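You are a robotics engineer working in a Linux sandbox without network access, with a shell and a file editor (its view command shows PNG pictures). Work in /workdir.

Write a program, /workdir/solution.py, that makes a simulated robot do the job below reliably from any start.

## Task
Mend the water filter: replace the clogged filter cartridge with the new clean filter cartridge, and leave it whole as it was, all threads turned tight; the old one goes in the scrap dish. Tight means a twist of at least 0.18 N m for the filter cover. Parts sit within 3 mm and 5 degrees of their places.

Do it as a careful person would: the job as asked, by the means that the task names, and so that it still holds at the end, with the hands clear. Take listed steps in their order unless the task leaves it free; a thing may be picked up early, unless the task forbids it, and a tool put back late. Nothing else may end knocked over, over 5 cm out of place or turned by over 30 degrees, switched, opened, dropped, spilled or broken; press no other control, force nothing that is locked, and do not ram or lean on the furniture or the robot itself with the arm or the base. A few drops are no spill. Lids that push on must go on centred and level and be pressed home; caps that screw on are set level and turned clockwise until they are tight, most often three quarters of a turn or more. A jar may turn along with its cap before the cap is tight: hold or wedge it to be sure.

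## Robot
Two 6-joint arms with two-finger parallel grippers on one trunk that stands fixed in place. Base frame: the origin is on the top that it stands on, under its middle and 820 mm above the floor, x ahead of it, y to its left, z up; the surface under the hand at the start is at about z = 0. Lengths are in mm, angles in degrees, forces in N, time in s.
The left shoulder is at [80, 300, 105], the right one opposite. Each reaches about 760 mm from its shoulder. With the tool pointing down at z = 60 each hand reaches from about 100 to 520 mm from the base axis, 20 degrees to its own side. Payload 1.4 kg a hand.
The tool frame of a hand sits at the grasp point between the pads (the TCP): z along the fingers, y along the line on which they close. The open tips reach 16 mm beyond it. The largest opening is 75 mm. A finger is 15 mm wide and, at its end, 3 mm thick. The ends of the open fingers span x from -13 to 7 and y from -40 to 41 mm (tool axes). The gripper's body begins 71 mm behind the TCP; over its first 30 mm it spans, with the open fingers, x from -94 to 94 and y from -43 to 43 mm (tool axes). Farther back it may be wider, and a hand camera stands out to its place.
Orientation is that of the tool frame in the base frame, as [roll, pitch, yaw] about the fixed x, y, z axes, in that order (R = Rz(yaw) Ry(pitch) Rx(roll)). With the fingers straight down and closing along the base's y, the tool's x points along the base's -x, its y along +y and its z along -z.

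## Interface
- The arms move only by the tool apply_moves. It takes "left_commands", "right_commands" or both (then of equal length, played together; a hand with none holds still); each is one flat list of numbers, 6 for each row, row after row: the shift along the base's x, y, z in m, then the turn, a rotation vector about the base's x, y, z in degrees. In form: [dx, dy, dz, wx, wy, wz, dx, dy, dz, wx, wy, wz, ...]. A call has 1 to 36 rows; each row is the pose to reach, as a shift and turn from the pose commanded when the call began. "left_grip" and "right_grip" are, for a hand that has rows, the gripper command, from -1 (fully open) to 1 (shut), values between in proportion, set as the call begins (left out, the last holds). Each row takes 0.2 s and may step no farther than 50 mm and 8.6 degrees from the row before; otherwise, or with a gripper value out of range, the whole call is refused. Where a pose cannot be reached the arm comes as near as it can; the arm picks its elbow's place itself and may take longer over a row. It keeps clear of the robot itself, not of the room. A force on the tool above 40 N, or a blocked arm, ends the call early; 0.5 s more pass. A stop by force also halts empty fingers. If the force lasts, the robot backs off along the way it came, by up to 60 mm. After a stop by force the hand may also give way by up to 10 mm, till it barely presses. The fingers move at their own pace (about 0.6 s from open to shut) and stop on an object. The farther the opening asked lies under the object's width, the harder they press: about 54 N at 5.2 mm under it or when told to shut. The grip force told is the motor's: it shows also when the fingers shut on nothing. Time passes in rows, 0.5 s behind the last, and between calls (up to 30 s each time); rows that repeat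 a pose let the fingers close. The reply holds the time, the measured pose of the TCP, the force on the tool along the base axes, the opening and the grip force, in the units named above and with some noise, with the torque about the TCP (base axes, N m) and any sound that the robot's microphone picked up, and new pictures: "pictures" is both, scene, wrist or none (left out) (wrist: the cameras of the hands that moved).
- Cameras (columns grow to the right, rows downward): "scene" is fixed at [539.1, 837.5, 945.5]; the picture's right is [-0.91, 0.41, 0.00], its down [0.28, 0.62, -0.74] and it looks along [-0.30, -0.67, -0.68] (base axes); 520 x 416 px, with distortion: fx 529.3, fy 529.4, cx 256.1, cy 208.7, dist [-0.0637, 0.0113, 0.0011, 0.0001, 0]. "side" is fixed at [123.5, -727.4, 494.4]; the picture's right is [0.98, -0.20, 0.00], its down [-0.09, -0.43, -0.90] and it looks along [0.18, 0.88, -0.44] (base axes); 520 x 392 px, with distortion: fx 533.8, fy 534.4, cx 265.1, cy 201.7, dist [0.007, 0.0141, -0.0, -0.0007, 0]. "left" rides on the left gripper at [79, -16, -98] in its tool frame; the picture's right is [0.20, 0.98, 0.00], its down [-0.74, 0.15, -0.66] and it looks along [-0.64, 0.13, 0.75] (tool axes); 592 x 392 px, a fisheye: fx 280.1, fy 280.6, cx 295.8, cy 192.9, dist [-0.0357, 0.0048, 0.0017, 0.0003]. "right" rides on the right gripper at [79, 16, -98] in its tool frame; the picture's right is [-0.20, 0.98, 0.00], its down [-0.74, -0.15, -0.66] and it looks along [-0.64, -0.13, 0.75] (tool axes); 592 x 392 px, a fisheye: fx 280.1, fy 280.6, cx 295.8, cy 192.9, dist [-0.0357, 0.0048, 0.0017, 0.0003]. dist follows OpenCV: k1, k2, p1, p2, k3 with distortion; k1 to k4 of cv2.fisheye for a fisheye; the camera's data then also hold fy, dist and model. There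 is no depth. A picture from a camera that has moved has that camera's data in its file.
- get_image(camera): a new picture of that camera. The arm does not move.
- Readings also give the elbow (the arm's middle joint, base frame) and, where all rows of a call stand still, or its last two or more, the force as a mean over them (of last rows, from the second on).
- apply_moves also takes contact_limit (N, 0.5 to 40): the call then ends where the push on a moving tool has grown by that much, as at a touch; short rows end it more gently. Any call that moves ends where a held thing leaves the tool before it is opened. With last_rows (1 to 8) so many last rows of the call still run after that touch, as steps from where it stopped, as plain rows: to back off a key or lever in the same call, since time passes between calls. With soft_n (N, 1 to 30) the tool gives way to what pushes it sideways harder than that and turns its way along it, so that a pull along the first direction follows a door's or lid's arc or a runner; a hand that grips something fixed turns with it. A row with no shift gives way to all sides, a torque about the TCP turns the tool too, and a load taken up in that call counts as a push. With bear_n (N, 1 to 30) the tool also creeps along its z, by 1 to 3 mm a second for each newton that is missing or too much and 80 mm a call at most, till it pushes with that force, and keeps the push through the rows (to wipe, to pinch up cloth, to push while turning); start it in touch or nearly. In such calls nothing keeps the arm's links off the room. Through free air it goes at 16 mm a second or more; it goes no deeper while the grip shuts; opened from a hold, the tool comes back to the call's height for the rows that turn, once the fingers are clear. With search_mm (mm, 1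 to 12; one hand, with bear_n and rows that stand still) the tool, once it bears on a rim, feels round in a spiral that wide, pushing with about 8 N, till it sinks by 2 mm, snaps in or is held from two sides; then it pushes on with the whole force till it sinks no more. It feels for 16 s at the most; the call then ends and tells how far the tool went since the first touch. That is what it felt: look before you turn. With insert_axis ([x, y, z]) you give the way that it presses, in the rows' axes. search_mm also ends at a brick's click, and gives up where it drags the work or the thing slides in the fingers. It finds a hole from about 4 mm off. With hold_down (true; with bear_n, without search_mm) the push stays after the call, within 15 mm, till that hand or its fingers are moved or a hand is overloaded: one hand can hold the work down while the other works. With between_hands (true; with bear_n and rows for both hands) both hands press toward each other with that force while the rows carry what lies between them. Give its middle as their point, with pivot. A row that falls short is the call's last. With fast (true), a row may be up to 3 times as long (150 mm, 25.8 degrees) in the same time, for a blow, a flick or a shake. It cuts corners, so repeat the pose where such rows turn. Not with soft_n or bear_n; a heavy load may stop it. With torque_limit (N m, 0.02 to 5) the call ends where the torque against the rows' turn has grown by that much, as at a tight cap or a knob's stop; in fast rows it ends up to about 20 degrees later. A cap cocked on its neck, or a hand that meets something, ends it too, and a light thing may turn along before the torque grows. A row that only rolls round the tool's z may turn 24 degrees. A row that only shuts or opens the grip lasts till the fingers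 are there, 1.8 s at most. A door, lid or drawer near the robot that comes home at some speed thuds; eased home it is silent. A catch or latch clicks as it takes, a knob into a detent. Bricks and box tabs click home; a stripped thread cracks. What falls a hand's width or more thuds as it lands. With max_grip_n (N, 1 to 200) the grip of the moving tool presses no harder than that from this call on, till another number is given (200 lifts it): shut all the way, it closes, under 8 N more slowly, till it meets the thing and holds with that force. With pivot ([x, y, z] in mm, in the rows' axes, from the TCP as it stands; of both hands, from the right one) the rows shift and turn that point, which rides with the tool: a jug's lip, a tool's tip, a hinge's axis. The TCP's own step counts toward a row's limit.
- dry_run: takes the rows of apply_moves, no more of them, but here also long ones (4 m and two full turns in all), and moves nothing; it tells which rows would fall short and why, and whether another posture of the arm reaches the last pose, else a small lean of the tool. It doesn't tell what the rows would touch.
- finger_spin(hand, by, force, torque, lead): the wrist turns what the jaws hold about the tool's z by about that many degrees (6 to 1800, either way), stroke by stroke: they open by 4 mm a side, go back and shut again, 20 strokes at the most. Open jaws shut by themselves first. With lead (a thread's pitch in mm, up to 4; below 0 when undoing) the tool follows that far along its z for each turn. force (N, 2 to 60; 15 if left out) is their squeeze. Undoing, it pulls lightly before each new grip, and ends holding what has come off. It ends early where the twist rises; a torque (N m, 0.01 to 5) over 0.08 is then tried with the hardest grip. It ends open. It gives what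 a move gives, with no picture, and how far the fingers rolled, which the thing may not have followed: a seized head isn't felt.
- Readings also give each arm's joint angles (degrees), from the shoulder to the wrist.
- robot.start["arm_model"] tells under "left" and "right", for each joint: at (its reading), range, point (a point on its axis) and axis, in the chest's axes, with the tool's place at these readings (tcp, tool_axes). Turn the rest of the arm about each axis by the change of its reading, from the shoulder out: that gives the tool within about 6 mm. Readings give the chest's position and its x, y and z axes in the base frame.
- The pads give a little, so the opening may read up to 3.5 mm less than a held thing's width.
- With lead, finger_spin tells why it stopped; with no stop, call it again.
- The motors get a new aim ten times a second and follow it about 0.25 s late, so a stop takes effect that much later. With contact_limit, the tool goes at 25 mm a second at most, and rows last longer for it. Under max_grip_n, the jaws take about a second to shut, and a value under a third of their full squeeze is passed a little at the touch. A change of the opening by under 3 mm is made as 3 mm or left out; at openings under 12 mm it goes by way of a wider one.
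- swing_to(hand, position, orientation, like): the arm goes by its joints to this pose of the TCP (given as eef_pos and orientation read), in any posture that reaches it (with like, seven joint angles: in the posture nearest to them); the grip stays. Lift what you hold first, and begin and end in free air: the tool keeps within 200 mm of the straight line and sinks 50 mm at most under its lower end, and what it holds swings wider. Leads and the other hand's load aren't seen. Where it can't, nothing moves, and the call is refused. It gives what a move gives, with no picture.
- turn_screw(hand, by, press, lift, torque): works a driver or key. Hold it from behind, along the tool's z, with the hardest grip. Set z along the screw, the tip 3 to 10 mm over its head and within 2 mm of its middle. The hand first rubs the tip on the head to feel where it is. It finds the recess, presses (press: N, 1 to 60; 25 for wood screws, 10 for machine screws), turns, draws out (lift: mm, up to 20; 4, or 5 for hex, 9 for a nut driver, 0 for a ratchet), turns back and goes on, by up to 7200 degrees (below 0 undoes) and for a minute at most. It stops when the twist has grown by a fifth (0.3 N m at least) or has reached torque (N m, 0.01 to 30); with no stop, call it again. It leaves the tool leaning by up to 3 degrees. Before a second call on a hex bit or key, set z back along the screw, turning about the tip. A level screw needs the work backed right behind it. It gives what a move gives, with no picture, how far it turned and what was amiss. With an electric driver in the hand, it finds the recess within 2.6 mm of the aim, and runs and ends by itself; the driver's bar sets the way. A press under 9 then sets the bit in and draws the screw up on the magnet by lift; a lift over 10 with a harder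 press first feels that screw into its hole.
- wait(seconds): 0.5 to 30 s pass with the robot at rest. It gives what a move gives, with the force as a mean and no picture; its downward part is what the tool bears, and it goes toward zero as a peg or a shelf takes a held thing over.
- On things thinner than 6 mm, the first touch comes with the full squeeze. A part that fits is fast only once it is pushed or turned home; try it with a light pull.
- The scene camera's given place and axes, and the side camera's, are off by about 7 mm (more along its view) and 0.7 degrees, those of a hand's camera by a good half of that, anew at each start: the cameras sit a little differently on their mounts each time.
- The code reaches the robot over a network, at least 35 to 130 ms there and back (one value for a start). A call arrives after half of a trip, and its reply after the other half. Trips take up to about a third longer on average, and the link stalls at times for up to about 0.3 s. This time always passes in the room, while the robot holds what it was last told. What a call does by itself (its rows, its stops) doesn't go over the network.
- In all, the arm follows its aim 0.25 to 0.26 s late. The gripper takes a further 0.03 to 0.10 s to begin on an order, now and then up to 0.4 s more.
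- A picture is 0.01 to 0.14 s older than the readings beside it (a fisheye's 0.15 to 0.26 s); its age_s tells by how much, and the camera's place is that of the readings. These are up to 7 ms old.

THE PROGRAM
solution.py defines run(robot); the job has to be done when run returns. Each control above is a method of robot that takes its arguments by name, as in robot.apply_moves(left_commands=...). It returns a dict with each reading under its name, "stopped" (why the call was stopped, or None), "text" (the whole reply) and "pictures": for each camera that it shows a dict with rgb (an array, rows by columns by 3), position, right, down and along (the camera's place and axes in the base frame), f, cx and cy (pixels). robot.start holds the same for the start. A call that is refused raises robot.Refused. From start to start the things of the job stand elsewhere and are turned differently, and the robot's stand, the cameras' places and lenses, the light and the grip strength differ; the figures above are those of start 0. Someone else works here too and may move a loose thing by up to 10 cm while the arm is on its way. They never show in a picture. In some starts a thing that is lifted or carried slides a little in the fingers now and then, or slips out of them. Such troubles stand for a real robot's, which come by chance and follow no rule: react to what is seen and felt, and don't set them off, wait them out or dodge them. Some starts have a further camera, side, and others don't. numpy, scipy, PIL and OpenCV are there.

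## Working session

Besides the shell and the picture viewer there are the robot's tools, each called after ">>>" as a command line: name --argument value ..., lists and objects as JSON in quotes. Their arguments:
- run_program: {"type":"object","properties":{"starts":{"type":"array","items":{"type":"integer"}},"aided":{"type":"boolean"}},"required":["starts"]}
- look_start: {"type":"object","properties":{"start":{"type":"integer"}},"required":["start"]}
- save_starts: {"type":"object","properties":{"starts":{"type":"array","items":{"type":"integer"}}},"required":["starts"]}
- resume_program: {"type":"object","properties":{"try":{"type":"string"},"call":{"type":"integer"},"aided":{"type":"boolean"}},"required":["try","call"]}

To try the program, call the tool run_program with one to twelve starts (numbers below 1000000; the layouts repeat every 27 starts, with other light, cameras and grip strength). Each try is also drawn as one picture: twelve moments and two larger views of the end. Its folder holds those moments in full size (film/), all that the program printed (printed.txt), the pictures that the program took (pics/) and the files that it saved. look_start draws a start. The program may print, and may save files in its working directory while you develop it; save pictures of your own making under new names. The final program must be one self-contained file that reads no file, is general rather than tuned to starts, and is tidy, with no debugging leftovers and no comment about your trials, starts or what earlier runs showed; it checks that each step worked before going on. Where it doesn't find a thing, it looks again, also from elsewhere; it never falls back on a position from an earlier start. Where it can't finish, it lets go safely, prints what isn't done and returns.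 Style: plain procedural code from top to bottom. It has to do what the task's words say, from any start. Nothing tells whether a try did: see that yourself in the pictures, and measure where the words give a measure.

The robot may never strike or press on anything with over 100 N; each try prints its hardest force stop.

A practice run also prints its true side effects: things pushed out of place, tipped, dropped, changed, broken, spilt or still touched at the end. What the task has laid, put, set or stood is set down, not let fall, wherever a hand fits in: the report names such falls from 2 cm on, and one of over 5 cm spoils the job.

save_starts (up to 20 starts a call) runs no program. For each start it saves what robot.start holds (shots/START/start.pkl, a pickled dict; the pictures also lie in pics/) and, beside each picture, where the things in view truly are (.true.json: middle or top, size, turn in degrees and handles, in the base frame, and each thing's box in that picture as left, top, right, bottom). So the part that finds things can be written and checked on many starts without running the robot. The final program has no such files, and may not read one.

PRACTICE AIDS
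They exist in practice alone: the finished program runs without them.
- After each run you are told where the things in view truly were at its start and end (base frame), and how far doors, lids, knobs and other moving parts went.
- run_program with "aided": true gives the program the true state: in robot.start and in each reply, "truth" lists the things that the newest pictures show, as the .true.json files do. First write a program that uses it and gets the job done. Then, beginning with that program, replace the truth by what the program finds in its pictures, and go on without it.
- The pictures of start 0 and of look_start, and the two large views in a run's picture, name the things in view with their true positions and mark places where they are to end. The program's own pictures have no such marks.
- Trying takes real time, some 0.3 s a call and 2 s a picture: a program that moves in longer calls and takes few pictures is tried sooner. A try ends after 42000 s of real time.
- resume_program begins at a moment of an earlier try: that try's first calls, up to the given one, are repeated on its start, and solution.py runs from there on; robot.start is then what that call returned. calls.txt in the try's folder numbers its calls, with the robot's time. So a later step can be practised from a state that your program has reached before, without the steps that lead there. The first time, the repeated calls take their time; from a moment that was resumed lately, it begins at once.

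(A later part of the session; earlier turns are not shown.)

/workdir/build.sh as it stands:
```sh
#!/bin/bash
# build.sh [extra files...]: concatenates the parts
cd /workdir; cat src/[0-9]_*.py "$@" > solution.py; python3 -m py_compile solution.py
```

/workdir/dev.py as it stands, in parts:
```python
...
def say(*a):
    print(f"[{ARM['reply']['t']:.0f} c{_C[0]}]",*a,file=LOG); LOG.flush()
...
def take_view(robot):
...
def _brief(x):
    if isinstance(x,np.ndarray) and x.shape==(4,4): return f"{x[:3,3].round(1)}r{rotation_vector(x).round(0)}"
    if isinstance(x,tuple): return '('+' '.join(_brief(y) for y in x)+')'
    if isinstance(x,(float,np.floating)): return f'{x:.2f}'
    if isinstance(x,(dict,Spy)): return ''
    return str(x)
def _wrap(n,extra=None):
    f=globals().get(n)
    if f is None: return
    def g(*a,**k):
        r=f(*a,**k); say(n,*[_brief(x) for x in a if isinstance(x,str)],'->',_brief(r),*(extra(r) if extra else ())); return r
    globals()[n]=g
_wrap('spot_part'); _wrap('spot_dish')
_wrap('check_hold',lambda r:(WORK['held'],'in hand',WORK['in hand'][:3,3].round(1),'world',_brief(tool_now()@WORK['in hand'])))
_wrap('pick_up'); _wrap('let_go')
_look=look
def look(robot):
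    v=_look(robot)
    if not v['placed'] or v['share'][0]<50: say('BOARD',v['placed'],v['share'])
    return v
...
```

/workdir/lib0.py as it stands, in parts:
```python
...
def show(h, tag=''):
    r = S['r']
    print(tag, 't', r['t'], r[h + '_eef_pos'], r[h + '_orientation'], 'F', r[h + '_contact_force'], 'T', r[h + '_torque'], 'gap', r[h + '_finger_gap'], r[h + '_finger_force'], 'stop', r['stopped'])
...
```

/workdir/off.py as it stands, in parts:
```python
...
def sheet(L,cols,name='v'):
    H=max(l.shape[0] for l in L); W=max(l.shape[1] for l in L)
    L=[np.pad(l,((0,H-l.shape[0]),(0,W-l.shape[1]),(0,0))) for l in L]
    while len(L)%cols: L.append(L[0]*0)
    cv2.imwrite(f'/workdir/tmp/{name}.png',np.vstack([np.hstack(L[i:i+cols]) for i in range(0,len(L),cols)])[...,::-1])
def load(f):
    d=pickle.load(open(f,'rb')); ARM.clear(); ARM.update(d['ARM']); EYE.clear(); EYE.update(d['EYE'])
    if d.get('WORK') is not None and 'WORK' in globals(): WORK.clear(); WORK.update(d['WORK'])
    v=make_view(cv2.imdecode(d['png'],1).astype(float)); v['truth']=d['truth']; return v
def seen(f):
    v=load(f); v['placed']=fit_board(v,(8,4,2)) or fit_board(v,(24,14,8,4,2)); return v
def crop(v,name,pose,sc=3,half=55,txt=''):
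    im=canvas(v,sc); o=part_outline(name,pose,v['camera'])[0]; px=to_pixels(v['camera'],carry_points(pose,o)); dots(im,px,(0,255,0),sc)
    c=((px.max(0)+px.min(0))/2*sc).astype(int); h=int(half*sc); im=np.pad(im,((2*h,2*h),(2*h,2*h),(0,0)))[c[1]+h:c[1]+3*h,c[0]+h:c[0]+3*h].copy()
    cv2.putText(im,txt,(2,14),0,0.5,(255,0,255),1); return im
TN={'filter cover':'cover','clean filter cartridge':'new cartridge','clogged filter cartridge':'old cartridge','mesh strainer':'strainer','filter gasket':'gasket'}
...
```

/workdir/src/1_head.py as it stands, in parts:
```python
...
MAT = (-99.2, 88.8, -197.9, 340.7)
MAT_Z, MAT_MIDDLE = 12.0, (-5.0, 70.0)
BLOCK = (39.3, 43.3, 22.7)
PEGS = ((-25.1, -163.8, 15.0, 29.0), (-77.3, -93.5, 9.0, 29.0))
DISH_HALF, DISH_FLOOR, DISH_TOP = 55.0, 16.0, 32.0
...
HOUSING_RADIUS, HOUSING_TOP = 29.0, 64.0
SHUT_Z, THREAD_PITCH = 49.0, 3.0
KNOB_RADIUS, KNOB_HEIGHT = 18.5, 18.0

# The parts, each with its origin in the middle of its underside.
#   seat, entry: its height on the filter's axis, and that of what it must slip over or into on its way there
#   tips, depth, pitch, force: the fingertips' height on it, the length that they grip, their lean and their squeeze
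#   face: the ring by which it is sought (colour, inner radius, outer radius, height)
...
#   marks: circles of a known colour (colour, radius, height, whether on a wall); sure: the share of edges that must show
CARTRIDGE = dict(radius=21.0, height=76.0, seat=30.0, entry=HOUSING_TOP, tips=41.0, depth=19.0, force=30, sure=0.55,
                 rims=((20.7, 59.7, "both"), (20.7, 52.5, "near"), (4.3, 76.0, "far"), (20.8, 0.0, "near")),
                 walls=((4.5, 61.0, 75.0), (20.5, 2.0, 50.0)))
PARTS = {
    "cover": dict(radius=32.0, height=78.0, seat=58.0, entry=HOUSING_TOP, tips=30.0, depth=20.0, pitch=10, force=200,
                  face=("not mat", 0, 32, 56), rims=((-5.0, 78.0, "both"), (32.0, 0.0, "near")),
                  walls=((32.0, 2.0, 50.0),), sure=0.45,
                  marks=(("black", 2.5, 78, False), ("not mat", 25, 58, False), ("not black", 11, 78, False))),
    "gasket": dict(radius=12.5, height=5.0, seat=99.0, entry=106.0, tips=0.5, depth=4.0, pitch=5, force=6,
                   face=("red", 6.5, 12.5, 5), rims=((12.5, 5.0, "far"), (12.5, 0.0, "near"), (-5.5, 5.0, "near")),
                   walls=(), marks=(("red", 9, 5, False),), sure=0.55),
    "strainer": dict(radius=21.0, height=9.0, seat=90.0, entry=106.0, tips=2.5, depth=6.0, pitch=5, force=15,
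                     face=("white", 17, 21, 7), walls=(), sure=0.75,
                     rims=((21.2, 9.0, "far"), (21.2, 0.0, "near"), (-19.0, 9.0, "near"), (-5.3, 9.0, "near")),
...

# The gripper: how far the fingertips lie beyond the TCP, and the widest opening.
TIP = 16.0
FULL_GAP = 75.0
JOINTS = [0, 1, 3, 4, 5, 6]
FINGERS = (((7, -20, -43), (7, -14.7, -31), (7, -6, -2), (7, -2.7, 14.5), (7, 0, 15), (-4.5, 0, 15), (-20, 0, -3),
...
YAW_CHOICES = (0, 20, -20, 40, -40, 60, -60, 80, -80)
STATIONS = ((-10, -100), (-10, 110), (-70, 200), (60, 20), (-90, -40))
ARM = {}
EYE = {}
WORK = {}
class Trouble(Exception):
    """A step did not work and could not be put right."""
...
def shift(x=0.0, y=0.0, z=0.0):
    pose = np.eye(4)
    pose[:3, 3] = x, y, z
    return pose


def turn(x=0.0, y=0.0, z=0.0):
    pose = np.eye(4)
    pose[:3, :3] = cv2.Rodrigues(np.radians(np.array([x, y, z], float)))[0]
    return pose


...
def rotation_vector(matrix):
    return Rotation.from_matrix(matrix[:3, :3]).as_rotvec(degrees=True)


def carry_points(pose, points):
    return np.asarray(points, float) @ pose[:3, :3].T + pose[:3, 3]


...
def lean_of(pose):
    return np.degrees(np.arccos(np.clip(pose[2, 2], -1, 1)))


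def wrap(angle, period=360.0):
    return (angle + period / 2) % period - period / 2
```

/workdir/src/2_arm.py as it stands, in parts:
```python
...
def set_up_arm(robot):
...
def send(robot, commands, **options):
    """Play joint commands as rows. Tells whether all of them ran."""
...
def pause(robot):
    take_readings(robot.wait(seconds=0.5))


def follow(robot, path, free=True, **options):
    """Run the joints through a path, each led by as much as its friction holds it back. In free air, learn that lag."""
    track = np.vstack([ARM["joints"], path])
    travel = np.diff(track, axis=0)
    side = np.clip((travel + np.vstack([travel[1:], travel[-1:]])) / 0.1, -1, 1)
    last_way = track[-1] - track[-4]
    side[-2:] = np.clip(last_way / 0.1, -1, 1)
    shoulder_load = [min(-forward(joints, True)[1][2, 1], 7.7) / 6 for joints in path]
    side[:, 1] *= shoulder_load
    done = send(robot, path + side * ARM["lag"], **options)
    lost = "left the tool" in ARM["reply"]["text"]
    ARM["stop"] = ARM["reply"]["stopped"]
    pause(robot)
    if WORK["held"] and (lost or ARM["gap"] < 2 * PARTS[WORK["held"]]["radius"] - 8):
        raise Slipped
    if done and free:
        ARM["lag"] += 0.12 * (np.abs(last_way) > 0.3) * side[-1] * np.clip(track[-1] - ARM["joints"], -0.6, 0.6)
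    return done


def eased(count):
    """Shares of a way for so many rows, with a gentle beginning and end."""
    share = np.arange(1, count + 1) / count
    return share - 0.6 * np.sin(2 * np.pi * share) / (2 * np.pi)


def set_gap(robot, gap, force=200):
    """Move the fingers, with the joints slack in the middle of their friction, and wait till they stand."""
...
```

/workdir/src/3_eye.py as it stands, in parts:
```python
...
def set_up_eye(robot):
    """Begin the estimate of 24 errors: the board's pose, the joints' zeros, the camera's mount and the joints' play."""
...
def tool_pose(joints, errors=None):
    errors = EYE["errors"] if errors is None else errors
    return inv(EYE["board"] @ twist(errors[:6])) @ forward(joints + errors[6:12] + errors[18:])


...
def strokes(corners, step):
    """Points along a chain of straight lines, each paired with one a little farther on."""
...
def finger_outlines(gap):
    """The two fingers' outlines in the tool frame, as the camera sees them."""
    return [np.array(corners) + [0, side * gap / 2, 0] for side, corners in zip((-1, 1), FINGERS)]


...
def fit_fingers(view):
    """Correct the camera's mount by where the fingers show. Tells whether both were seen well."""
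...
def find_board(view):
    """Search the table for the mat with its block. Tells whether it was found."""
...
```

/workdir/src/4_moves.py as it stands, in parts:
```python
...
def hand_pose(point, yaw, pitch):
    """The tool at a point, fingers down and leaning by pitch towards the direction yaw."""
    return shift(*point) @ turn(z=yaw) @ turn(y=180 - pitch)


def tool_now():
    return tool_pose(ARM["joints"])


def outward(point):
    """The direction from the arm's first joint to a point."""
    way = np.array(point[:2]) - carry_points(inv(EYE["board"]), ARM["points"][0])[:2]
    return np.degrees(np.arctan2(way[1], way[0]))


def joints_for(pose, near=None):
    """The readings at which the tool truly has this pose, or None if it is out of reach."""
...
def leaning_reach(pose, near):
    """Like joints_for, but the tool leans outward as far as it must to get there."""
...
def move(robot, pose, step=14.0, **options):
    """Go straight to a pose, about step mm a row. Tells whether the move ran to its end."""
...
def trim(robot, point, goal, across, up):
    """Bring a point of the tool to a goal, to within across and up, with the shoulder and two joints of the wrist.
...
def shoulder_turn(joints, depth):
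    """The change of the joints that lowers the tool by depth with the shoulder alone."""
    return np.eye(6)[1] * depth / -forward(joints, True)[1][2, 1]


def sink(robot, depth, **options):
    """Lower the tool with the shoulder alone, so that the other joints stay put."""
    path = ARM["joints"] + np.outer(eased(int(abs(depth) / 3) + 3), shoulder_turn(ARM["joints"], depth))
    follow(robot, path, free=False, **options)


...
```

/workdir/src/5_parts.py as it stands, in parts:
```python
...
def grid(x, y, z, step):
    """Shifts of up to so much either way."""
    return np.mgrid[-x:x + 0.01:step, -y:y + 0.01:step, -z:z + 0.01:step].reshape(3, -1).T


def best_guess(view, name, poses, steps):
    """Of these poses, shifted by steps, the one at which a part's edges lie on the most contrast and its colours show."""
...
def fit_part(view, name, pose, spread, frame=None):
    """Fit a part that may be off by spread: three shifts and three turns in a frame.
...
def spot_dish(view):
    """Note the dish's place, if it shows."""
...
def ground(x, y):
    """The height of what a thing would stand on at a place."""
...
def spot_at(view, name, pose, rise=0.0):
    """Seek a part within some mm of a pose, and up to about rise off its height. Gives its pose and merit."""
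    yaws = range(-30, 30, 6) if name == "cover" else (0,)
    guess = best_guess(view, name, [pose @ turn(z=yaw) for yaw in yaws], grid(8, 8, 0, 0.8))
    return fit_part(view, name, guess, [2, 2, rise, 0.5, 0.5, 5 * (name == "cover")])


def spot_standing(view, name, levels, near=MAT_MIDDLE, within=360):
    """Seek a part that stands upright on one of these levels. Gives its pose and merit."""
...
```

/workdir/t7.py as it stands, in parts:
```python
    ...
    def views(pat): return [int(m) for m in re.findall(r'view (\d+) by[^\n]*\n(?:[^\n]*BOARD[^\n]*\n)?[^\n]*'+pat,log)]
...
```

```bash
cd /workdir && python3 - <<'EOF'
p='src/1_head.py'; s=open(p).read()
s=s.replace('force=30, sure=0.55,','force=30, sure=0.45,')
open(p,'w').write(s)
EOF
cat > src/6_hands.py <<'EOF'
# ---------------------------------------------------------------- planning around the things on the board

def yaw_of(hand):
    return np.degrees(np.arctan2(-hand[0, 1], hand[1, 1]))


def held_pose():
    return tool_now() @ WORK["in hand"]


def standing():
    """All that stands on the board, as rows of x, y, radius and top."""
    things = [(0, 0, HOUSING_RADIUS, HOUSING_TOP), (0, 0, 55, BLOCK[2]), *PEGS]
    if "dish" in WORK:
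        things.append((*WORK["dish"], 70, DISH_TOP))
    for name, pose in WORK["at"].items():
        if name != WORK["held"]:
            things.append((*pose[:2, 3], PARTS[name]["radius"], pose[2, 3] + PARTS[name]["height"]))
    return np.array(things, float)


def clear_height():
    return max(standing()[:, 3].max(), MAT_Z + PARTS["cover"]["height"]) + 15


def whereabouts(name):
    pose = WORK["at"][name]
    x, y, z = pose[:3, 3]
    if np.hypot(x, y) < 5 and abs(z - PARTS[name]["seat"]) < 3.5 and lean_of(pose) < 5:
        return "filter"
    if ground(x, y) == DISH_FLOOR:
        return "dish"
    return "mat" if ground(x, y) == MAT_Z and np.hypot(x, y) > PARTS[name]["radius"] + 60 else "astray"


def room_for(hand, gap):
    """How far the fingers and the gripper's body stay from everything but what is right under the tool."""
    chains = finger_outlines(gap) + [[(94, -43, -71), (94, 43, -71), (-94, 43, -71), (-94, -43, -71), (94, -43, -71)]]
    for y in np.linspace(-gap / 2 - 20, gap / 2 + 20, 7):
        chains.append([(-5, np.clip(y, -gap / 2, gap / 2), TIP), (-94, y, -55)])
    points = carry_points(hand, np.vstack([strokes(chain, 5)[0] for chain in chains]))
    things = standing()
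    things = things[norm(things[:, :2] - hand[:2, 3], axis=1) > 30]
    apart = norm(points[:, None, :2] - things[:, :2], axis=2) - things[:, 2]
    return np.maximum(apart, points[:, None, 2] - things[:, 3]).min()


def best_hand(hands, gap, rise):
    """The first of these poses that the arm reaches, also higher by rise, with room around it. Else the roomiest.

    Gives the pose and its room."""
    best = (None, -np.inf)
    for hand in hands:
        if joints_for(hand) is not None and joints_for(shift(z=rise) @ hand) is not None:
            best = max(best, (hand, room_for(hand, gap)), key=merit_of)
            if best[1] > ROOM:
                break
    return best


def opening(name):
    return min(2 * PARTS[name]["radius"] + 14, FULL_GAP)


def hover(name):
    """The shift that takes the open fingers off a part."""
    return shift(z=max(PARTS[name]["height"] - PARTS[name]["tips"] + 8, 22))


def grasp_pose(name, pose, yaw, pitch):
    part, lean = PARTS[name], np.radians(pitch)
    height = part["tips"] + part["depth"] / 2 * np.cos(lean) + 7 * np.sin(lean)
    return hand_pose(pose[:3, 3] + [0, 0, height], yaw, pitch) @ shift(z=part["depth"] / 2 - TIP)


def plan_grasp(name):
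    pose = WORK["at"][name]
    yaws = outward(pose[:3, 3]) + np.array(YAW_CHOICES)
    hands = (grasp_pose(name, pose, yaw, pitch) for pitch in range(PARTS[name]["pitch"], 55, 6) for yaw in yaws)
    grasp, _ = best_hand(hands, opening(name), 25)
    if grasp is None:
        raise Trouble(f"the {name} is out of reach")
    return grasp


def best_release(place, rise):
    """The hand's pose that stands the held part upright at a place, and its room."""
    turns = outward(place) + np.array(YAW_CHOICES) - yaw_of(inv(WORK["in hand"]))
    return best_hand((shift(*place) @ turn(z=by) @ inv(WORK["in hand"]) for by in turns), opening(WORK["held"]), rise)


def plan_release(place):
    for rise in (15, 0):
        hand, _ = best_release(place, rise)
        if hand is not None:
            return hand
    raise Trouble(f"the {WORK['held']} cannot be brought to its place")


def spot_on_mat():
    """A place on the mat for the held part: clear of everything, within reach, and near its usual one."""
    part, things = PARTS[WORK["held"]], standing()
    edge = part["radius"] + 15
    spots = np.mgrid[MAT[0] + edge:MAT[1] - edge:6, MAT[2] + edge:MAT[3] - edge:6].reshape(2, -1).T
    needed = things[:, 2] + part["radius"] + 20 + 0.35 * np.maximum(things[:, 3] - MAT_Z, part["height"])
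    spare = np.minimum(norm(spots[:, None] - things[:, :2], axis=2) - needed, 0).min(axis=1)
    for spot in spots[np.argsort(0.1 * norm(spots - part["aside"], axis=1) - spare)[:450:3]]:
        if best_release((*spot, MAT_Z), 25)[1] > ROOM:
            return np.r_[spot, MAT_Z]
    raise Trouble(f"there is no room for the {WORK['held']}")


def spot_in_dish():
    """The place for the held part that is nearest to the dish's middle and within reach."""
    steps = grid(24, 24, 0, 6)
    for step in steps[np.argsort(norm(steps, axis=1))]:
        place = np.r_[WORK["dish"], DISH_FLOOR] + step
        if best_release(place, 25)[1] > 0:
            return place
    raise Trouble("the dish is out of reach")


def travel(robot, pose):
    """Take the empty hand to a pose by way of a height that clears everything on the board."""
    here, height = tool_now(), clear_height() + TIP
    if norm((here - pose)[:2, 3]) > 15 or abs(wrap(yaw_of(here) - yaw_of(pose))) > 20:
        for end in (here, pose):
            if end[2, 3] < height - 3:
                move(robot, shift(z=height - end[2, 3]) @ end)
    move(robot, pose)


def look_from(robot, x, y):
    travel(robot, hand_pose((x, y, 170), outward((x, y)), 12))
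    return look(robot)


# ---------------------------------------------------------------- keeping track of the parts

def review(view):
    """Note where the dish and the loose parts stand now, as far as they show."""
    spot_dish(view)
    for name in PARTS:
        known = WORK["at"].get(name)
        if name != WORK["held"] and (known is None or known[2, 3] < BLOCK[2]):
            pose, merit = spot_standing(view, name, (MAT_Z,))
            if merit > 0.1 and (known is None or norm((pose - known)[:2, 3]) > 10):
                say("NOTE review", name, pose[:3, 3], merit)
                WORK["at"][name] = pose


def spot(view, name):
    """Seek a part on the filter, where it was last, and wherever else it may stand. Gives its pose or None."""
    guesses = [(shift(z=PARTS[name]["seat"]), 2.0)]
    if name in WORK["at"] and WORK["at"][name][2, 3] < BLOCK[2]:
        guesses.insert(0, (WORK["at"][name], 0.0))
    for guess, rise in guesses:
        pose, merit = spot_at(view, name, guess, rise)
        if merit > 0:
            return pose
    return spot_standing(view, name, (MAT_Z, DISH_FLOOR, BLOCK[2], 0.0))[0]


def find_part(robot, name):
    """Look for a part from where the hand is, then from higher up and from other places."""
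    pose = spot(look(robot), name)
    for x, y in (tool_now()[:2, 3], *STATIONS):
        if pose is None:
            say("NOTE seeking", name, x, y)
            pose = spot(look_from(robot, x, y), name)
    if pose is None:
        raise Trouble(f"the {name} is not to be found")
    WORK["at"][name] = pose


def fit_in_hand(view, pose, spread):
    hand = tool_now()
    return fit_part(view, WORK["held"], pose, spread, shift(*hand[:3, 3]) @ turn(z=yaw_of(hand)))


def check_hold(robot):
    """See where the held part sits between the fingers, since it may have slid or swung. Gives the view."""
    view = look(robot)
    hand = tool_now()
    swung = [hand @ turn(y=by) @ WORK["in hand"] for by in range(-12, 13, 3)]
    steps = carry_points(turn(z=yaw_of(hand)) @ shift(z=-3), grid(6, 0, 10, 0.8))
    pose, merit = fit_in_hand(view, held_pose(), [1, 0.3, 1.5, 0, 1, 0])
    slid = fit_in_hand(view, best_guess(view, WORK["held"], swung, steps), [1.5, 0.3, 2, 0, 2, 0])
    say("hold", WORK["held"], (inv(hand) @ pose)[:3, 3], round(merit, 2), (inv(hand) @ slid[0])[:3, 3], round(slid[1], 2), round(lean_of(inv(pose) @ slid[0]), 1))
    if slid[1] > merit + 0.08:
        say("NOTE slid", WORK["held"], (slid[0] - held_pose())[:3, 3], round(lean_of(inv(held_pose()) @ slid[0]), 1), round(merit, 2), round(slid[1], 2))
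        pose, merit = slid
    if merit > 0:
        WORK["in hand"] = inv(hand) @ pose
    return view


# ---------------------------------------------------------------- handling the parts

def pick_up(robot, name):
    part = PARTS[name]
    for _ in range(6):
        travel(robot, hover(name) @ plan_grasp(name))
        set_gap(robot, opening(name))
        expected = WORK["at"][name]
        find_part(robot, name)
        if norm((WORK["at"][name] - expected)[:3, 3]) > 12:
            continue
        grasp = plan_grasp(name)
        if norm((tool_now() - grasp)[:2, 3]) > 2.5 or abs(wrap(yaw_of(tool_now()) - yaw_of(grasp))) > 10:
            travel(robot, hover(name) @ grasp)
        move(robot, shift(z=1.5) @ grasp, step=6)
        if norm((tool_now() - grasp)[:3, 3]) < 9:
            trim(robot, (0, 0, TIP), carry_points(grasp, (0, 0, TIP)), 1.3, 0.15 * part["depth"])
            set_gap(robot, 0, part["force"])
            if -6 < ARM["gap"] - 2 * part["radius"] < 3:
                seat = inv(tool_now()) @ WORK["at"][name]
                WORK.update({"held": name, "in hand": shift(y=-seat[1, 3]) @ seat})
                view = look(robot)
                pose, merit = fit_in_hand(view, held_pose(), [1.5, 0.7, 0, 0, 0, 3 * (name == "cover")])
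                say("gripped", name, ARM["gap"], (inv(tool_now()) @ pose)[:3, 3], round(merit, 2))
                if merit > 0:
                    WORK["in hand"] = inv(tool_now()) @ pose
                return
        say("NOTE no grip", name, ARM["gap"], (tool_now() - grasp)[:3, 3])
        set_gap(robot, opening(name))
        move(robot, hover(name) @ grasp)
    raise Trouble(f"the {name} could not be gripped")


def lift(robot):
    """Raise the held part straight up till it clears everything."""
    for _ in range(3):
        if held_pose()[2, 3] < clear_height() - 6:
            move(robot, shift(z=clear_height() - held_pose()[2, 3]) @ tool_now())
            review(check_hold(robot))


def carry_over(robot, place):
    move(robot, shift(z=clear_height() - place[2]) @ plan_release(place))
    review(check_hold(robot))


def let_go(robot):
    name = WORK["held"]
    say("release", held_pose()[:3, 3], ARM["reply"]["right_contact_force"])
    WORK["held"] = None
    set_gap(robot, opening(name))
    move(robot, hover(name) @ tool_now(), step=8)


def lower_onto(robot, level):
    """Let the held part down till it rests at a level. Tells whether it got there."""
    for _ in range(3):
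        sink(robot, held_pose()[2, 3] - level + 4)
        if abs(held_pose()[2, 3] - level) > 1.5:
            say("NOTE rests off", held_pose()[:3, 3], level)
            check_hold(robot)
        if held_pose()[2, 3] < level + 1.5:
            return True
    return False


def stand_down(robot, choose_spot):
    """Stand the held part at the spot that choose_spot gives, once a look from above it has not changed the choice."""
    place = choose_spot()
    for _ in range(3):
        carry_over(robot, place)
        before, place = place, choose_spot()
        if norm(place - before) < 10:
            break
    move(robot, shift(z=25) @ plan_release(place))
    check_hold(robot)
    move(robot, shift(z=4) @ plan_release(place), step=5)
    lower_onto(robot, place[2])
    WORK["at"][WORK["held"]] = shift(*held_pose()[:2, 3], place[2])


def line_up(robot, place):
    """Hold the part so, a little above a place, that the shoulder alone will bring it there."""
    for attempt in range(6):
        joints = joints_for(plan_release(place))
        above = tool_pose(joints - shoulder_turn(joints, 7))
        goal = carry_points(above, WORK["in hand"][:3, 3])
        miss = held_pose()[:3, 3] - goal
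        say("miss", miss, lean_of(inv(above) @ tool_now()))
        if norm(miss) > 8 or lean_of(inv(above) @ tool_now()) > 2:
            move(robot, above, step=8)
        elif attempt and norm(miss[:2]) < 0.9 and abs(miss[2]) < 3:
            return
        else:
            trim(robot, WORK["in hand"][:3, 3], goal, 0.45, 2.0)
        check_hold(robot)


def set_into_filter(robot):
    """Line the held part up on the filter's axis and let it down to its seat. Tells whether it got there."""
    name = WORK["held"]
    seat, entry = PARTS[name]["seat"], PARTS[name]["entry"]
    axis = WORK["at"]["new cartridge"][:2, 3] if entry > HOUSING_TOP else np.zeros(2)
    carry_over(robot, (*axis, entry))
    for offset in ((0, 0), (0, 0), (1.2, 0), (-1.2, 0), (0, 1.2), (0, -1.2)):
        line_up(robot, (*axis + offset, entry - 2))
        sink(robot, min(held_pose()[2, 3] - seat + 4, 18))
        say("sunk to", held_pose()[:3, 3], ARM["reply"]["right_contact_force"])
        check_hold(robot)
        if held_pose()[2, 3] < entry - 3:
            if held_pose()[2, 3] > seat + 10:
                move(robot, shift(z=3) @ plan_release((*axis + offset, seat)), step=4, free=False)
            if held_pose()[2, 3] < seat + 1 or lower_onto(robot, seat):
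                WORK["at"][name] = shift(*axis, seat)
                return True
        say("NOTE not in", name, held_pose()[:3, 3])
        move(robot, shift(z=entry + 6 - held_pose()[2, 3]) @ tool_now(), step=4, free=False)
    return False


def transfer(robot, name, goal):
    """Take a part to the mat, the dish or the filter, and take it up again till it is seen to be there."""
    for _ in range(5):
        try:
            pick_up(robot, name)
            lift(robot)
            if goal != "filter" or not set_into_filter(robot):
                lift(robot)
                stand_down(robot, spot_in_dish if goal == "dish" else spot_on_mat)
            let_go(robot)
        except Slipped:
            say("SLIPPED", name, held_pose()[:3, 3], ARM["gap"])
            print(f"The {name} slipped out of the fingers.")
            let_go(robot)
        find_part(robot, name)
        say("MOVED", name, whereabouts(name), WORK["at"][name][:3, 3])
        if whereabouts(name) == goal:
            return
    raise Trouble(f"the {name} could not be brought to the {goal}")


EOF
cat > src/7_job.py <<'EOF'
# ---------------------------------------------------------------- the steps of the job

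def park_left_arm(robot):
    robot.apply_moves(left_commands=np.outer(eased(12), [-0.09, 0.1, 0.09, 0, -22, 0]).ravel().tolist())


def survey(robot):
    """Find the board, the dish and the new cartridge, and learn the errors of arm and camera from several views."""
    move(robot, shift(z=40) @ tool_now())
    for point, yaw in (((220, -210, 190), 20), ((200, -60, 200), 40), ((250, -300, 200), 60)):
        move(robot, hand_pose(point, yaw, 12))
        if find_board(take_view(robot)):
            break
    else:
        raise Trouble("the filter's board is not to be found")
    for point, yaw in (((-50, -60, 175), 10), ((-50, -30, 175), 80), ((-30, -10, 170), 45)):
        move(robot, hand_pose(point, yaw, 12))
        view = look(robot)
        fit_fingers(view)
        review(view)
    say('calibrated', EYE['errors'][6:18])
    for x, y in STATIONS:
        if "dish" not in WORK:
            review(look_from(robot, x, y))
    if "dish" not in WORK:
        raise Trouble("the scrap dish is not to be found")
    if "new cartridge" not in WORK["at"]:
        find_part(robot, "new cartridge")


def cover_grasp(swing):
    """The hand's pose on the cover on the housing, turned by swing from its easiest direction."""
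    return grasp_pose("cover", WORK["at"]["cover"], outward((0, 0)) + swing, PARTS["cover"]["pitch"])


def cover_height(robot):
    """Measure how high the cover sits on its thread. Gives None if it does not show well."""
    view, cover = look(robot), WORK["at"]["cover"]
    guess = best_guess(view, "cover", [cover @ turn(z=yaw) for yaw in range(-30, 30, 5)], grid(4, 4, 0, 0.7))
    pose, merit = fit_part(view, "cover", guess, [1.5, 1.5, 3, 1, 1, 4])
    say("cover", pose[:3, 3], rotation_vector(pose), round(merit, 2))
    if merit <= 0:
        return None
    WORK["at"]["cover"] = shift(z=np.clip(pose[2, 3], SHUT_Z, PARTS["cover"]["seat"]))
    return pose[2, 3]


def reach_round_cover(robot, swing):
    """Bring the open fingers round the cover to where a stroke begins. Gives the cover's height as measured."""
    set_gap(robot, FULL_GAP)
    if tool_now()[2, 3] > cover_grasp(swing)[2, 3] + 20:
        move(robot, hover("cover") @ cover_grasp(swing))
        look(robot)
    move(robot, cover_grasp(swing), step=22)
    return cover_height(robot)


def turn_cover(robot, by, **options):
    """Grip the cover and turn it by up to so many degrees, following the thread. Tells whether it went all the way."""
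    grasp, height = cover_grasp(-by / 2), WORK["at"]["cover"][2, 3]
    set_gap(robot, 0)
    first = yaw_of(tool_now())
    rise = np.clip(height + THREAD_PITCH * by / 360, SHUT_Z, PARTS["cover"]["seat"]) - height - 2 * (by < 0)
    done = move(robot, shift(z=rise) @ turn(z=by) @ grasp, step=16, free=False, **options)
    turned = wrap(yaw_of(tool_now()) - first)
    say('stroke gap', ARM['gap'], 'turned', round(turned,1), ARM['reply']['right_torque'], ARM['reply']['right_contact_force'], tool_now()[:3,3])
    WORK["at"]["cover"] = shift(z=np.clip(height + THREAD_PITCH * turned / 360, SHUT_Z, PARTS["cover"]["seat"]))
    return done


def unscrew(robot):
    """Undo the cover till it stands at the thread's top and has stopped rising."""
    heights = []
    for _ in range(16):
        height = reach_round_cover(robot, -STROKE / 2)
        if height is not None:
            heights.append(height)
        if len(heights) > 2 and heights[-1] > PARTS["cover"]["seat"] - 1.5 and heights[-1] - heights[-3] < 1.5:
            move(robot, hover("cover") @ tool_now())
            return
        turn_cover(robot, STROKE)
    raise Trouble("the cover does not come loose")


def tighten(robot):
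    """Turn the gripped cover on in small steps. Tells whether its twist rose well above the one asked for."""
    grasp, joints = tool_now(), ARM["joints"]
    for angle in range(3, 25, 3):
        joints = leaning_reach(turn(z=-angle) @ grasp, joints)
        send(robot, [joints] * 2)
        pause(robot)
        say("twist", angle, ARM["reply"]["right_torque"])
        if ARM["reply"]["right_torque"][2] > TIGHT_TWIST:
            return True
    return False


def screw_on(robot):
    """Turn the cover down its thread. Tells whether it ended tight and shut."""
    stops = 0
    for _ in range(14):
        reach_round_cover(robot, STROKE / 2)
        if turn_cover(robot, -STROKE, torque_limit=0.25):
            continue
        if WORK["at"]["cover"][2, 3] < SHUT_Z + 3 and tighten(robot):
            set_gap(robot, FULL_GAP)
            cover_height(robot)
            say("TIGHT", WORK["at"]["cover"][:3, 3])
            if WORK["at"]["cover"][2, 3] < SHUT_Z + 2:
                return True
        say("NOTE early stop", WORK["at"]["cover"][:3, 3])
        stops += 1
        if stops > 3:
            break
    return False


def shut_filter(robot):
    for _ in range(2):
        transfer(robot, "cover", "filter")
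        if screw_on(robot):
            return
        unscrew(robot)
    raise Trouble("the cover does not screw down")


def withdraw(robot):
    """Stand down whatever is still held, and take the hand up and away from the work."""
    try:
        if WORK["held"]:
            lift(robot)
            stand_down(robot, spot_on_mat)
    except (Trouble, Slipped, robot.Refused):
        print(f"The {WORK['held']} could not be stood on a free place.")
    WORK["held"] = None
    try:
        set_gap(robot, FULL_GAP)
        move(robot, shift(z=max(clear_height() + TIP + 10 - tool_now()[2, 3], 0)) @ tool_now(), step=8)
        move(robot, hand_pose(carry_points(inv(EYE["board"]), (250, -280, 200)), 10, 15))
    except (Trouble, robot.Refused):
        print("The hand could not be drawn all the way back.")


def run(robot):
    set_up_arm(robot)
    set_up_eye(robot)
    inside = {name: shift(z=PARTS[name]["seat"]) for name in ("old cartridge", "strainer", "gasket")}
    WORK.clear()
    WORK.update({"held": None, "in hand": np.eye(4), "at": dict(inside, cover=shift(z=SHUT_Z))})
    moves = [("cover", "mat"), ("gasket", "mat"), ("strainer", "mat"), ("old cartridge", "dish"),
             ("new cartridge", "filter"), ("strainer", "filter"), ("gasket", "filter")]
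    try:
        park_left_arm(robot)
        survey(robot)
        unscrew(robot)
        while moves:
            transfer(robot, *moves[0])
            moves.pop(0)
        shut_filter(robot)
        print("Done: the new cartridge is in, the cover is tight, and the old cartridge is in the dish.")
    except (Trouble, robot.Refused) as trouble:
        undone = [f"{name} to the {goal}" for name, goal in moves] + ["cover screwed on tight"]
        print(f"Stopped: {trouble}. Not done: {', '.join(undone)}.")
    withdraw(robot)
EOF
python3 - <<'EOF'
p='src/1_head.py'; s=open(p).read()
s=s.replace('''SHUT_Z, THREAD_PITCH = 49.0, 3.0
KNOB_RADIUS, KNOB_HEIGHT = 18.5, 18.0
''','''SHUT_Z, THREAD_PITCH = 49.0, 3.0
KNOB_RADIUS, KNOB_HEIGHT = 18.5, 18.0

# One stroke of the wrist on the cover, and the twist in N m that is surely over 0.18 despite the joints' friction.
STROKE, TIGHT_TWIST = 160.0, 0.5
''')
s=s.replace('''#   tips, depth''','''#   aside: where on the mat it is stood by choice
#   tips, depth''')
s=s.replace('walls=((4.5, 61.0, 75.0), (20.5, 2.0, 50.0)))','walls=((4.5, 61.0, 75.0), (20.5, 2.0, 50.0)), aside=(45, -110))')
s=s.replace('walls=((32.0, 2.0, 50.0),), sure=0.45,','walls=((32.0, 2.0, 50.0),), sure=0.45, aside=(50, 110),')
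s=s.replace('marks=(("red", 9, 5, False),), sure=0.55),','marks=(("red", 9, 5, False),), sure=0.55, aside=(-30, -100)),')
s=s.replace('walls=(), sure=0.75,','walls=(), sure=0.75, aside=(-60, 90),')
s=s.replace('''# The gripper: how far the fingertips lie beyond the TCP, and the widest opening.
TIP = 16.0
FULL_GAP = 75.0
''','''# The gripper: how far the fingertips lie beyond the TCP, the widest opening, the room it should have, and its fingers.
TIP, FULL_GAP, ROOM = 16.0, 75.0, 10.0
''')
open(p,'w').write(s)
p='src/2_arm.py'; s=open(p).read()
s=s.replace('''    ARM["stop"] = ARM["reply"]["stopped"]\n''','')
open(p,'w').write(s)
p='dev.py'; s=open(p).read()
s=s.replace("""_wrap('spot_part'); _wrap('spot_dish')
_wrap('check_hold',lambda r:(WORK['held'],'in hand',WORK['in hand'][:3,3].round(1),'world',_brief(tool_now()@WORK['in hand'])))
_wrap('pick_up'); _wrap('let_go')
""","""_wrap('spot'); _wrap('fit_fingers'); _wrap('spot_on_mat'); _wrap('spot_in_dish',lambda r:('dish',WORK['dish']))
""")
open(p,'w').write(s)
EOF
./build.sh dev.py && cat > t11.py <<'EOF'
from off import *
from multiprocessing import Pool
import off
def one(run):
    out=[]
    for f in sorted(glob.glob(run+'/w*.pkl'))[12:]:
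        if not pickle.load(open(f,'rb'))['WORK']['held']: continue
        v=seen(f); off.look=lambda r:v; L=[]; off.say=lambda *a:L.append(a)
        check_hold(None); out.append((f[9:],)+L[0][1:]+(np.array(v['debug']),)+(L[1] if len(L)>1 else ()))
    return out
t=time.time(); R=sum(Pool(2).map(one,sorted(glob.glob('runs/021_start*'))),[]); print((time.time()-t)/len(R)*2)
for r in R:
    if len(r)>8 or r[3]<0.1: print(*r)
for n in PARTS: print(n,np.percentile([r[3] for r in R if r[1]==n],[0,10,50]),np.percentile([r[5]-r[3] for r in R if r[1]==n],[0,10,50,90,100]),np.percentile([norm(r[4]-r[2]) for r in R if r[1]==n],[50,90,100]))
EOF
python3 t11.py
```

```text
0.16913957049132913
start1/w045.pkl gasket [ 0.71 -0.06 18.  ] 0.21 [-1.13 -0.19 20.4 ] 0.4 0.7 [0.95 0.98] NOTE slid gasket [ 1.77  1.69 -2.73] 0.3 0.21 0.4
start1/w047.pkl gasket [ 0.09 -0.27 18.91] 0.24 [-3.13 -0.43 23.05] 0.34 2.7 [0.89 0.99] NOTE slid gasket [ 2.71  2.89 -4.13] 2.7 0.24 0.34
start2/w026.pkl old cartridge [28.17 -0.1  50.55] 0.03 [34.61 -0.16 41.73] 0.14 13.2 [0.59 0.97] NOTE slid old cartridge [-8.08 -6.24  3.99] 13.6 0.03 0.14
start2/w045.pkl gasket [-0.5  -0.19 17.89] 0.31 [-1.52 -0.29 19.19] 0.45 0.5 [1.   0.99] NOTE slid gasket [ 1.41  0.75 -1.76] 0.2 0.31 0.45
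start3/w018.pkl gasket [-2.24  0.2  17.36] 0.15 [-3.65  0.09 18.25] 0.3 6.9 [0.85 0.92] NOTE slid gasket [ 1.45  1.76 -0.28] 7.7 0.15 0.3
start3/w026.pkl old cartridge [31.25 -0.02 51.37] 0.05 [37.45 -0.   41.86] 0.09 13.7 [0.54 0.96]
start3/w044.pkl gasket [-1.1  -0.12 18.2 ] 0.37 [-4.26 -0.28 22.46] 0.45 2.9 [1.   0.96] NOTE slid gasket [ 4.08  1.02 -5.31] 2.3 0.37 0.45
start3/w045.pkl gasket [-1.04 -0.2  18.14] 0.31 [-4.87 -0.36 23.39] 0.45 3.5 [1.   0.94] NOTE slid gasket [ 3.65  3.72 -6.13] 3.0 0.31 0.45
start3/w046.pkl gasket [-1.52 -0.23 18.89] 0.31 [-5.97 -0.61 24.95] 0.4 6.2 [0.95 0.97] NOTE slid gasket [ 4.04  3.9  -6.28] 6.1 0.31 0.4
start4/w018.pkl gasket [-0.59  0.12 16.63] 0.17 [-1.97 -0.05 17.61] 0.27 6.3 [0.82 0.89] NOTE slid gasket [ 1.19  1.11 -0.09] 7.0 0.17 0.27
start6/w018.pkl gasket [-0.5   0.15 16.67] 0.15 [-1.53  0.06 17.36] 0.25 5.7 [0.8  0.98] NOTE slid gasket [0.42 0.51 0.74] 6.9 0.15 0.25
start6/w045.pkl gasket [-0.86 -0.08 18.88] 0.21 [-4.99 -0.52 24.64] 0.37 3.3 [0.92 0.99] NOTE slid gasket [ 5.35  0.77 -6.66] 2.7 0.21 0.37
start6/w046.pkl gasket [-1.02 -0.36 19.13] 0.24 [-5.51 -0.79 25.6 ] 0.42 3.8 [0.97 0.98] NOTE slid gasket [ 4.59  3.93 -7.47] 3.1 0.24 0.42
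start7/w022.pkl strainer [-0.6  -0.03 19.04] 0.02 [-0.83 -0.21 20.37] 0.17 1.9 [0.92 0.59] NOTE slid strainer [ 0.67  0.31 -1.61] 3.6 0.02 0.17
start7/w032.pkl new cartridge [ 3.12  0.15 58.68] -0.04 [ 2.69  0.07 64.28] 0.33 1.6 [0.78 0.95] NOTE slid new cartridge [ 0.72  0.49 -5.75] 1.1 -0.04 0.33
start7/w033.pkl new cartridge [ 3.73  0.21 58.4 ] -0.09 [ 2.37  0.01 64.05] 0.25 2.3 [0.7  0.93] NOTE slid new cartridge [ 1.05  0.68 -5.48] 1.5 -0.09 0.25
start7/w034.pkl new cartridge [ 3.12  0.2  59.05] -0.06 [ 2.48  0.1  64.26] 0.34 1.9 [0.79 0.94] NOTE slid new cartridge [ 0.86  0.67 -5.71] 1.3 -0.06 0.34
start7/w035.pkl new cartridge [ 3.15  0.22 58.06] -0.09 [ 2.03  0.05 64.18] 0.32 1.9 [0.77 0.91] NOTE slid new cartridge [ 1.3   1.   -5.57] 1.7 -0.09 0.32
start7/w036.pkl new cartridge [ 2.83  0.07 58.65] -0.07 [ 2.56  0.09 64.3 ] 0.34 1.3 [0.79 0.94] NOTE slid new cartridge [ 0.81  0.61 -5.76] 1.2 -0.07 0.34
start7/w037.pkl new cartridge [ 3.34  0.2  57.7 ] -0.12 [ 2.35  0.08 64.08] 0.31 1.6 [0.76 0.91] NOTE slid new cartridge [ 1.04  0.79 -5.5 ] 1.5 -0.12 0.31
cover [0.1  0.13 0.23] [-0.01  0.    0.    0.01  0.02] [0.02 0.09 0.19]
gasket [0.15 0.17 0.31] [-0.88 -0.    0.03  0.14  0.19] [ 2.19  7.64 13.6 ]
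strainer [0.02 0.11 0.21] [-0.08 -0.02  0.    0.01  0.15] [0.11 0.91 2.92]
old cartridge [0.03 0.07 0.22] [-0.39 -0.33 -0.05  0.03  0.11] [11.36 14.22 14.78]
new cartridge [-0.12 -0.07  0.29] [-0.39 -0.27  0.    0.4   0.43] [ 2.63  9.46 11.3 ]
```

```bash
cd /workdir && cat > t12.py <<'EOF'
from off import *
L=[]
for f in ['1/w047','3/w018','3/w045','6/w046','2/w026','3/w026','7/w022','7/w033']:
    v=seen(f'runs/021_start{f}.pkl'); n=WORK['held']; hand=tool_now()
    swung = [hand @ turn(y=by) @ WORK["in hand"] for by in range(-12, 13, 3)]
    steps = carry_points(turn(z=yaw_of(hand)) @ shift(z=-3), grid(6, 0, 10, 0.8))
    a=fit_in_hand(v, held_pose(), [1, 0.3, 1.5, 0, 1, 0]); b=fit_in_hand(v, best_guess(v, n, swung, steps), [1.5, 0.3, 2, 0, 2, 0])
    print(f,n,ARM['gap'],[ (x['size'],x['tilt']) for x in v['truth'] if TN.get(x['name'])==n],lean_of(a[0]),lean_of(b[0]))
    sc,h=(4,42) if n=='gasket' else (2,84)
    L+=[crop(v,n,a[0],sc,h,f),crop(v,n,b[0],sc,h,'wide')]
sheet(L,4)
EOF
python3 t12.py
```

```text
1/w047 gasket 22.1 [([25.0, 25.0, 5.0], 1)] 0.9074797032692412 3.560884592427934
3/w018 gasket 24.2 [([25.0, 25.0, 5.0], 0)] 1.1609694840150047 8.078828942332569
3/w045 gasket 22.1 [([25.0, 25.0, 5.0], 1)] 0.1929470595191955 3.586512324935377
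6/w046 gasket 22.0 [([25.0, 25.0, 5.0], 1)] 0.07694735227907812 3.8612648036337354
2/w026 old cartridge 40.9 [([42.0, 42.0, 76.0], 0)] 0.33247736434900976 13.569420342258486
3/w026 old cartridge 40.8 [([42.0, 42.0, 76.0], 0)] 1.2172742972875799 12.445403836337322
7/w022 strainer 41.0 [([42.0, 42.0, 9.0], 0)] 1.5101367347088328 3.4113539395119337
7/w033 new cartridge 40.6 [([42.0, 42.0, 76.0], 2)] 0.45014653050426057 2.696317089210619
```

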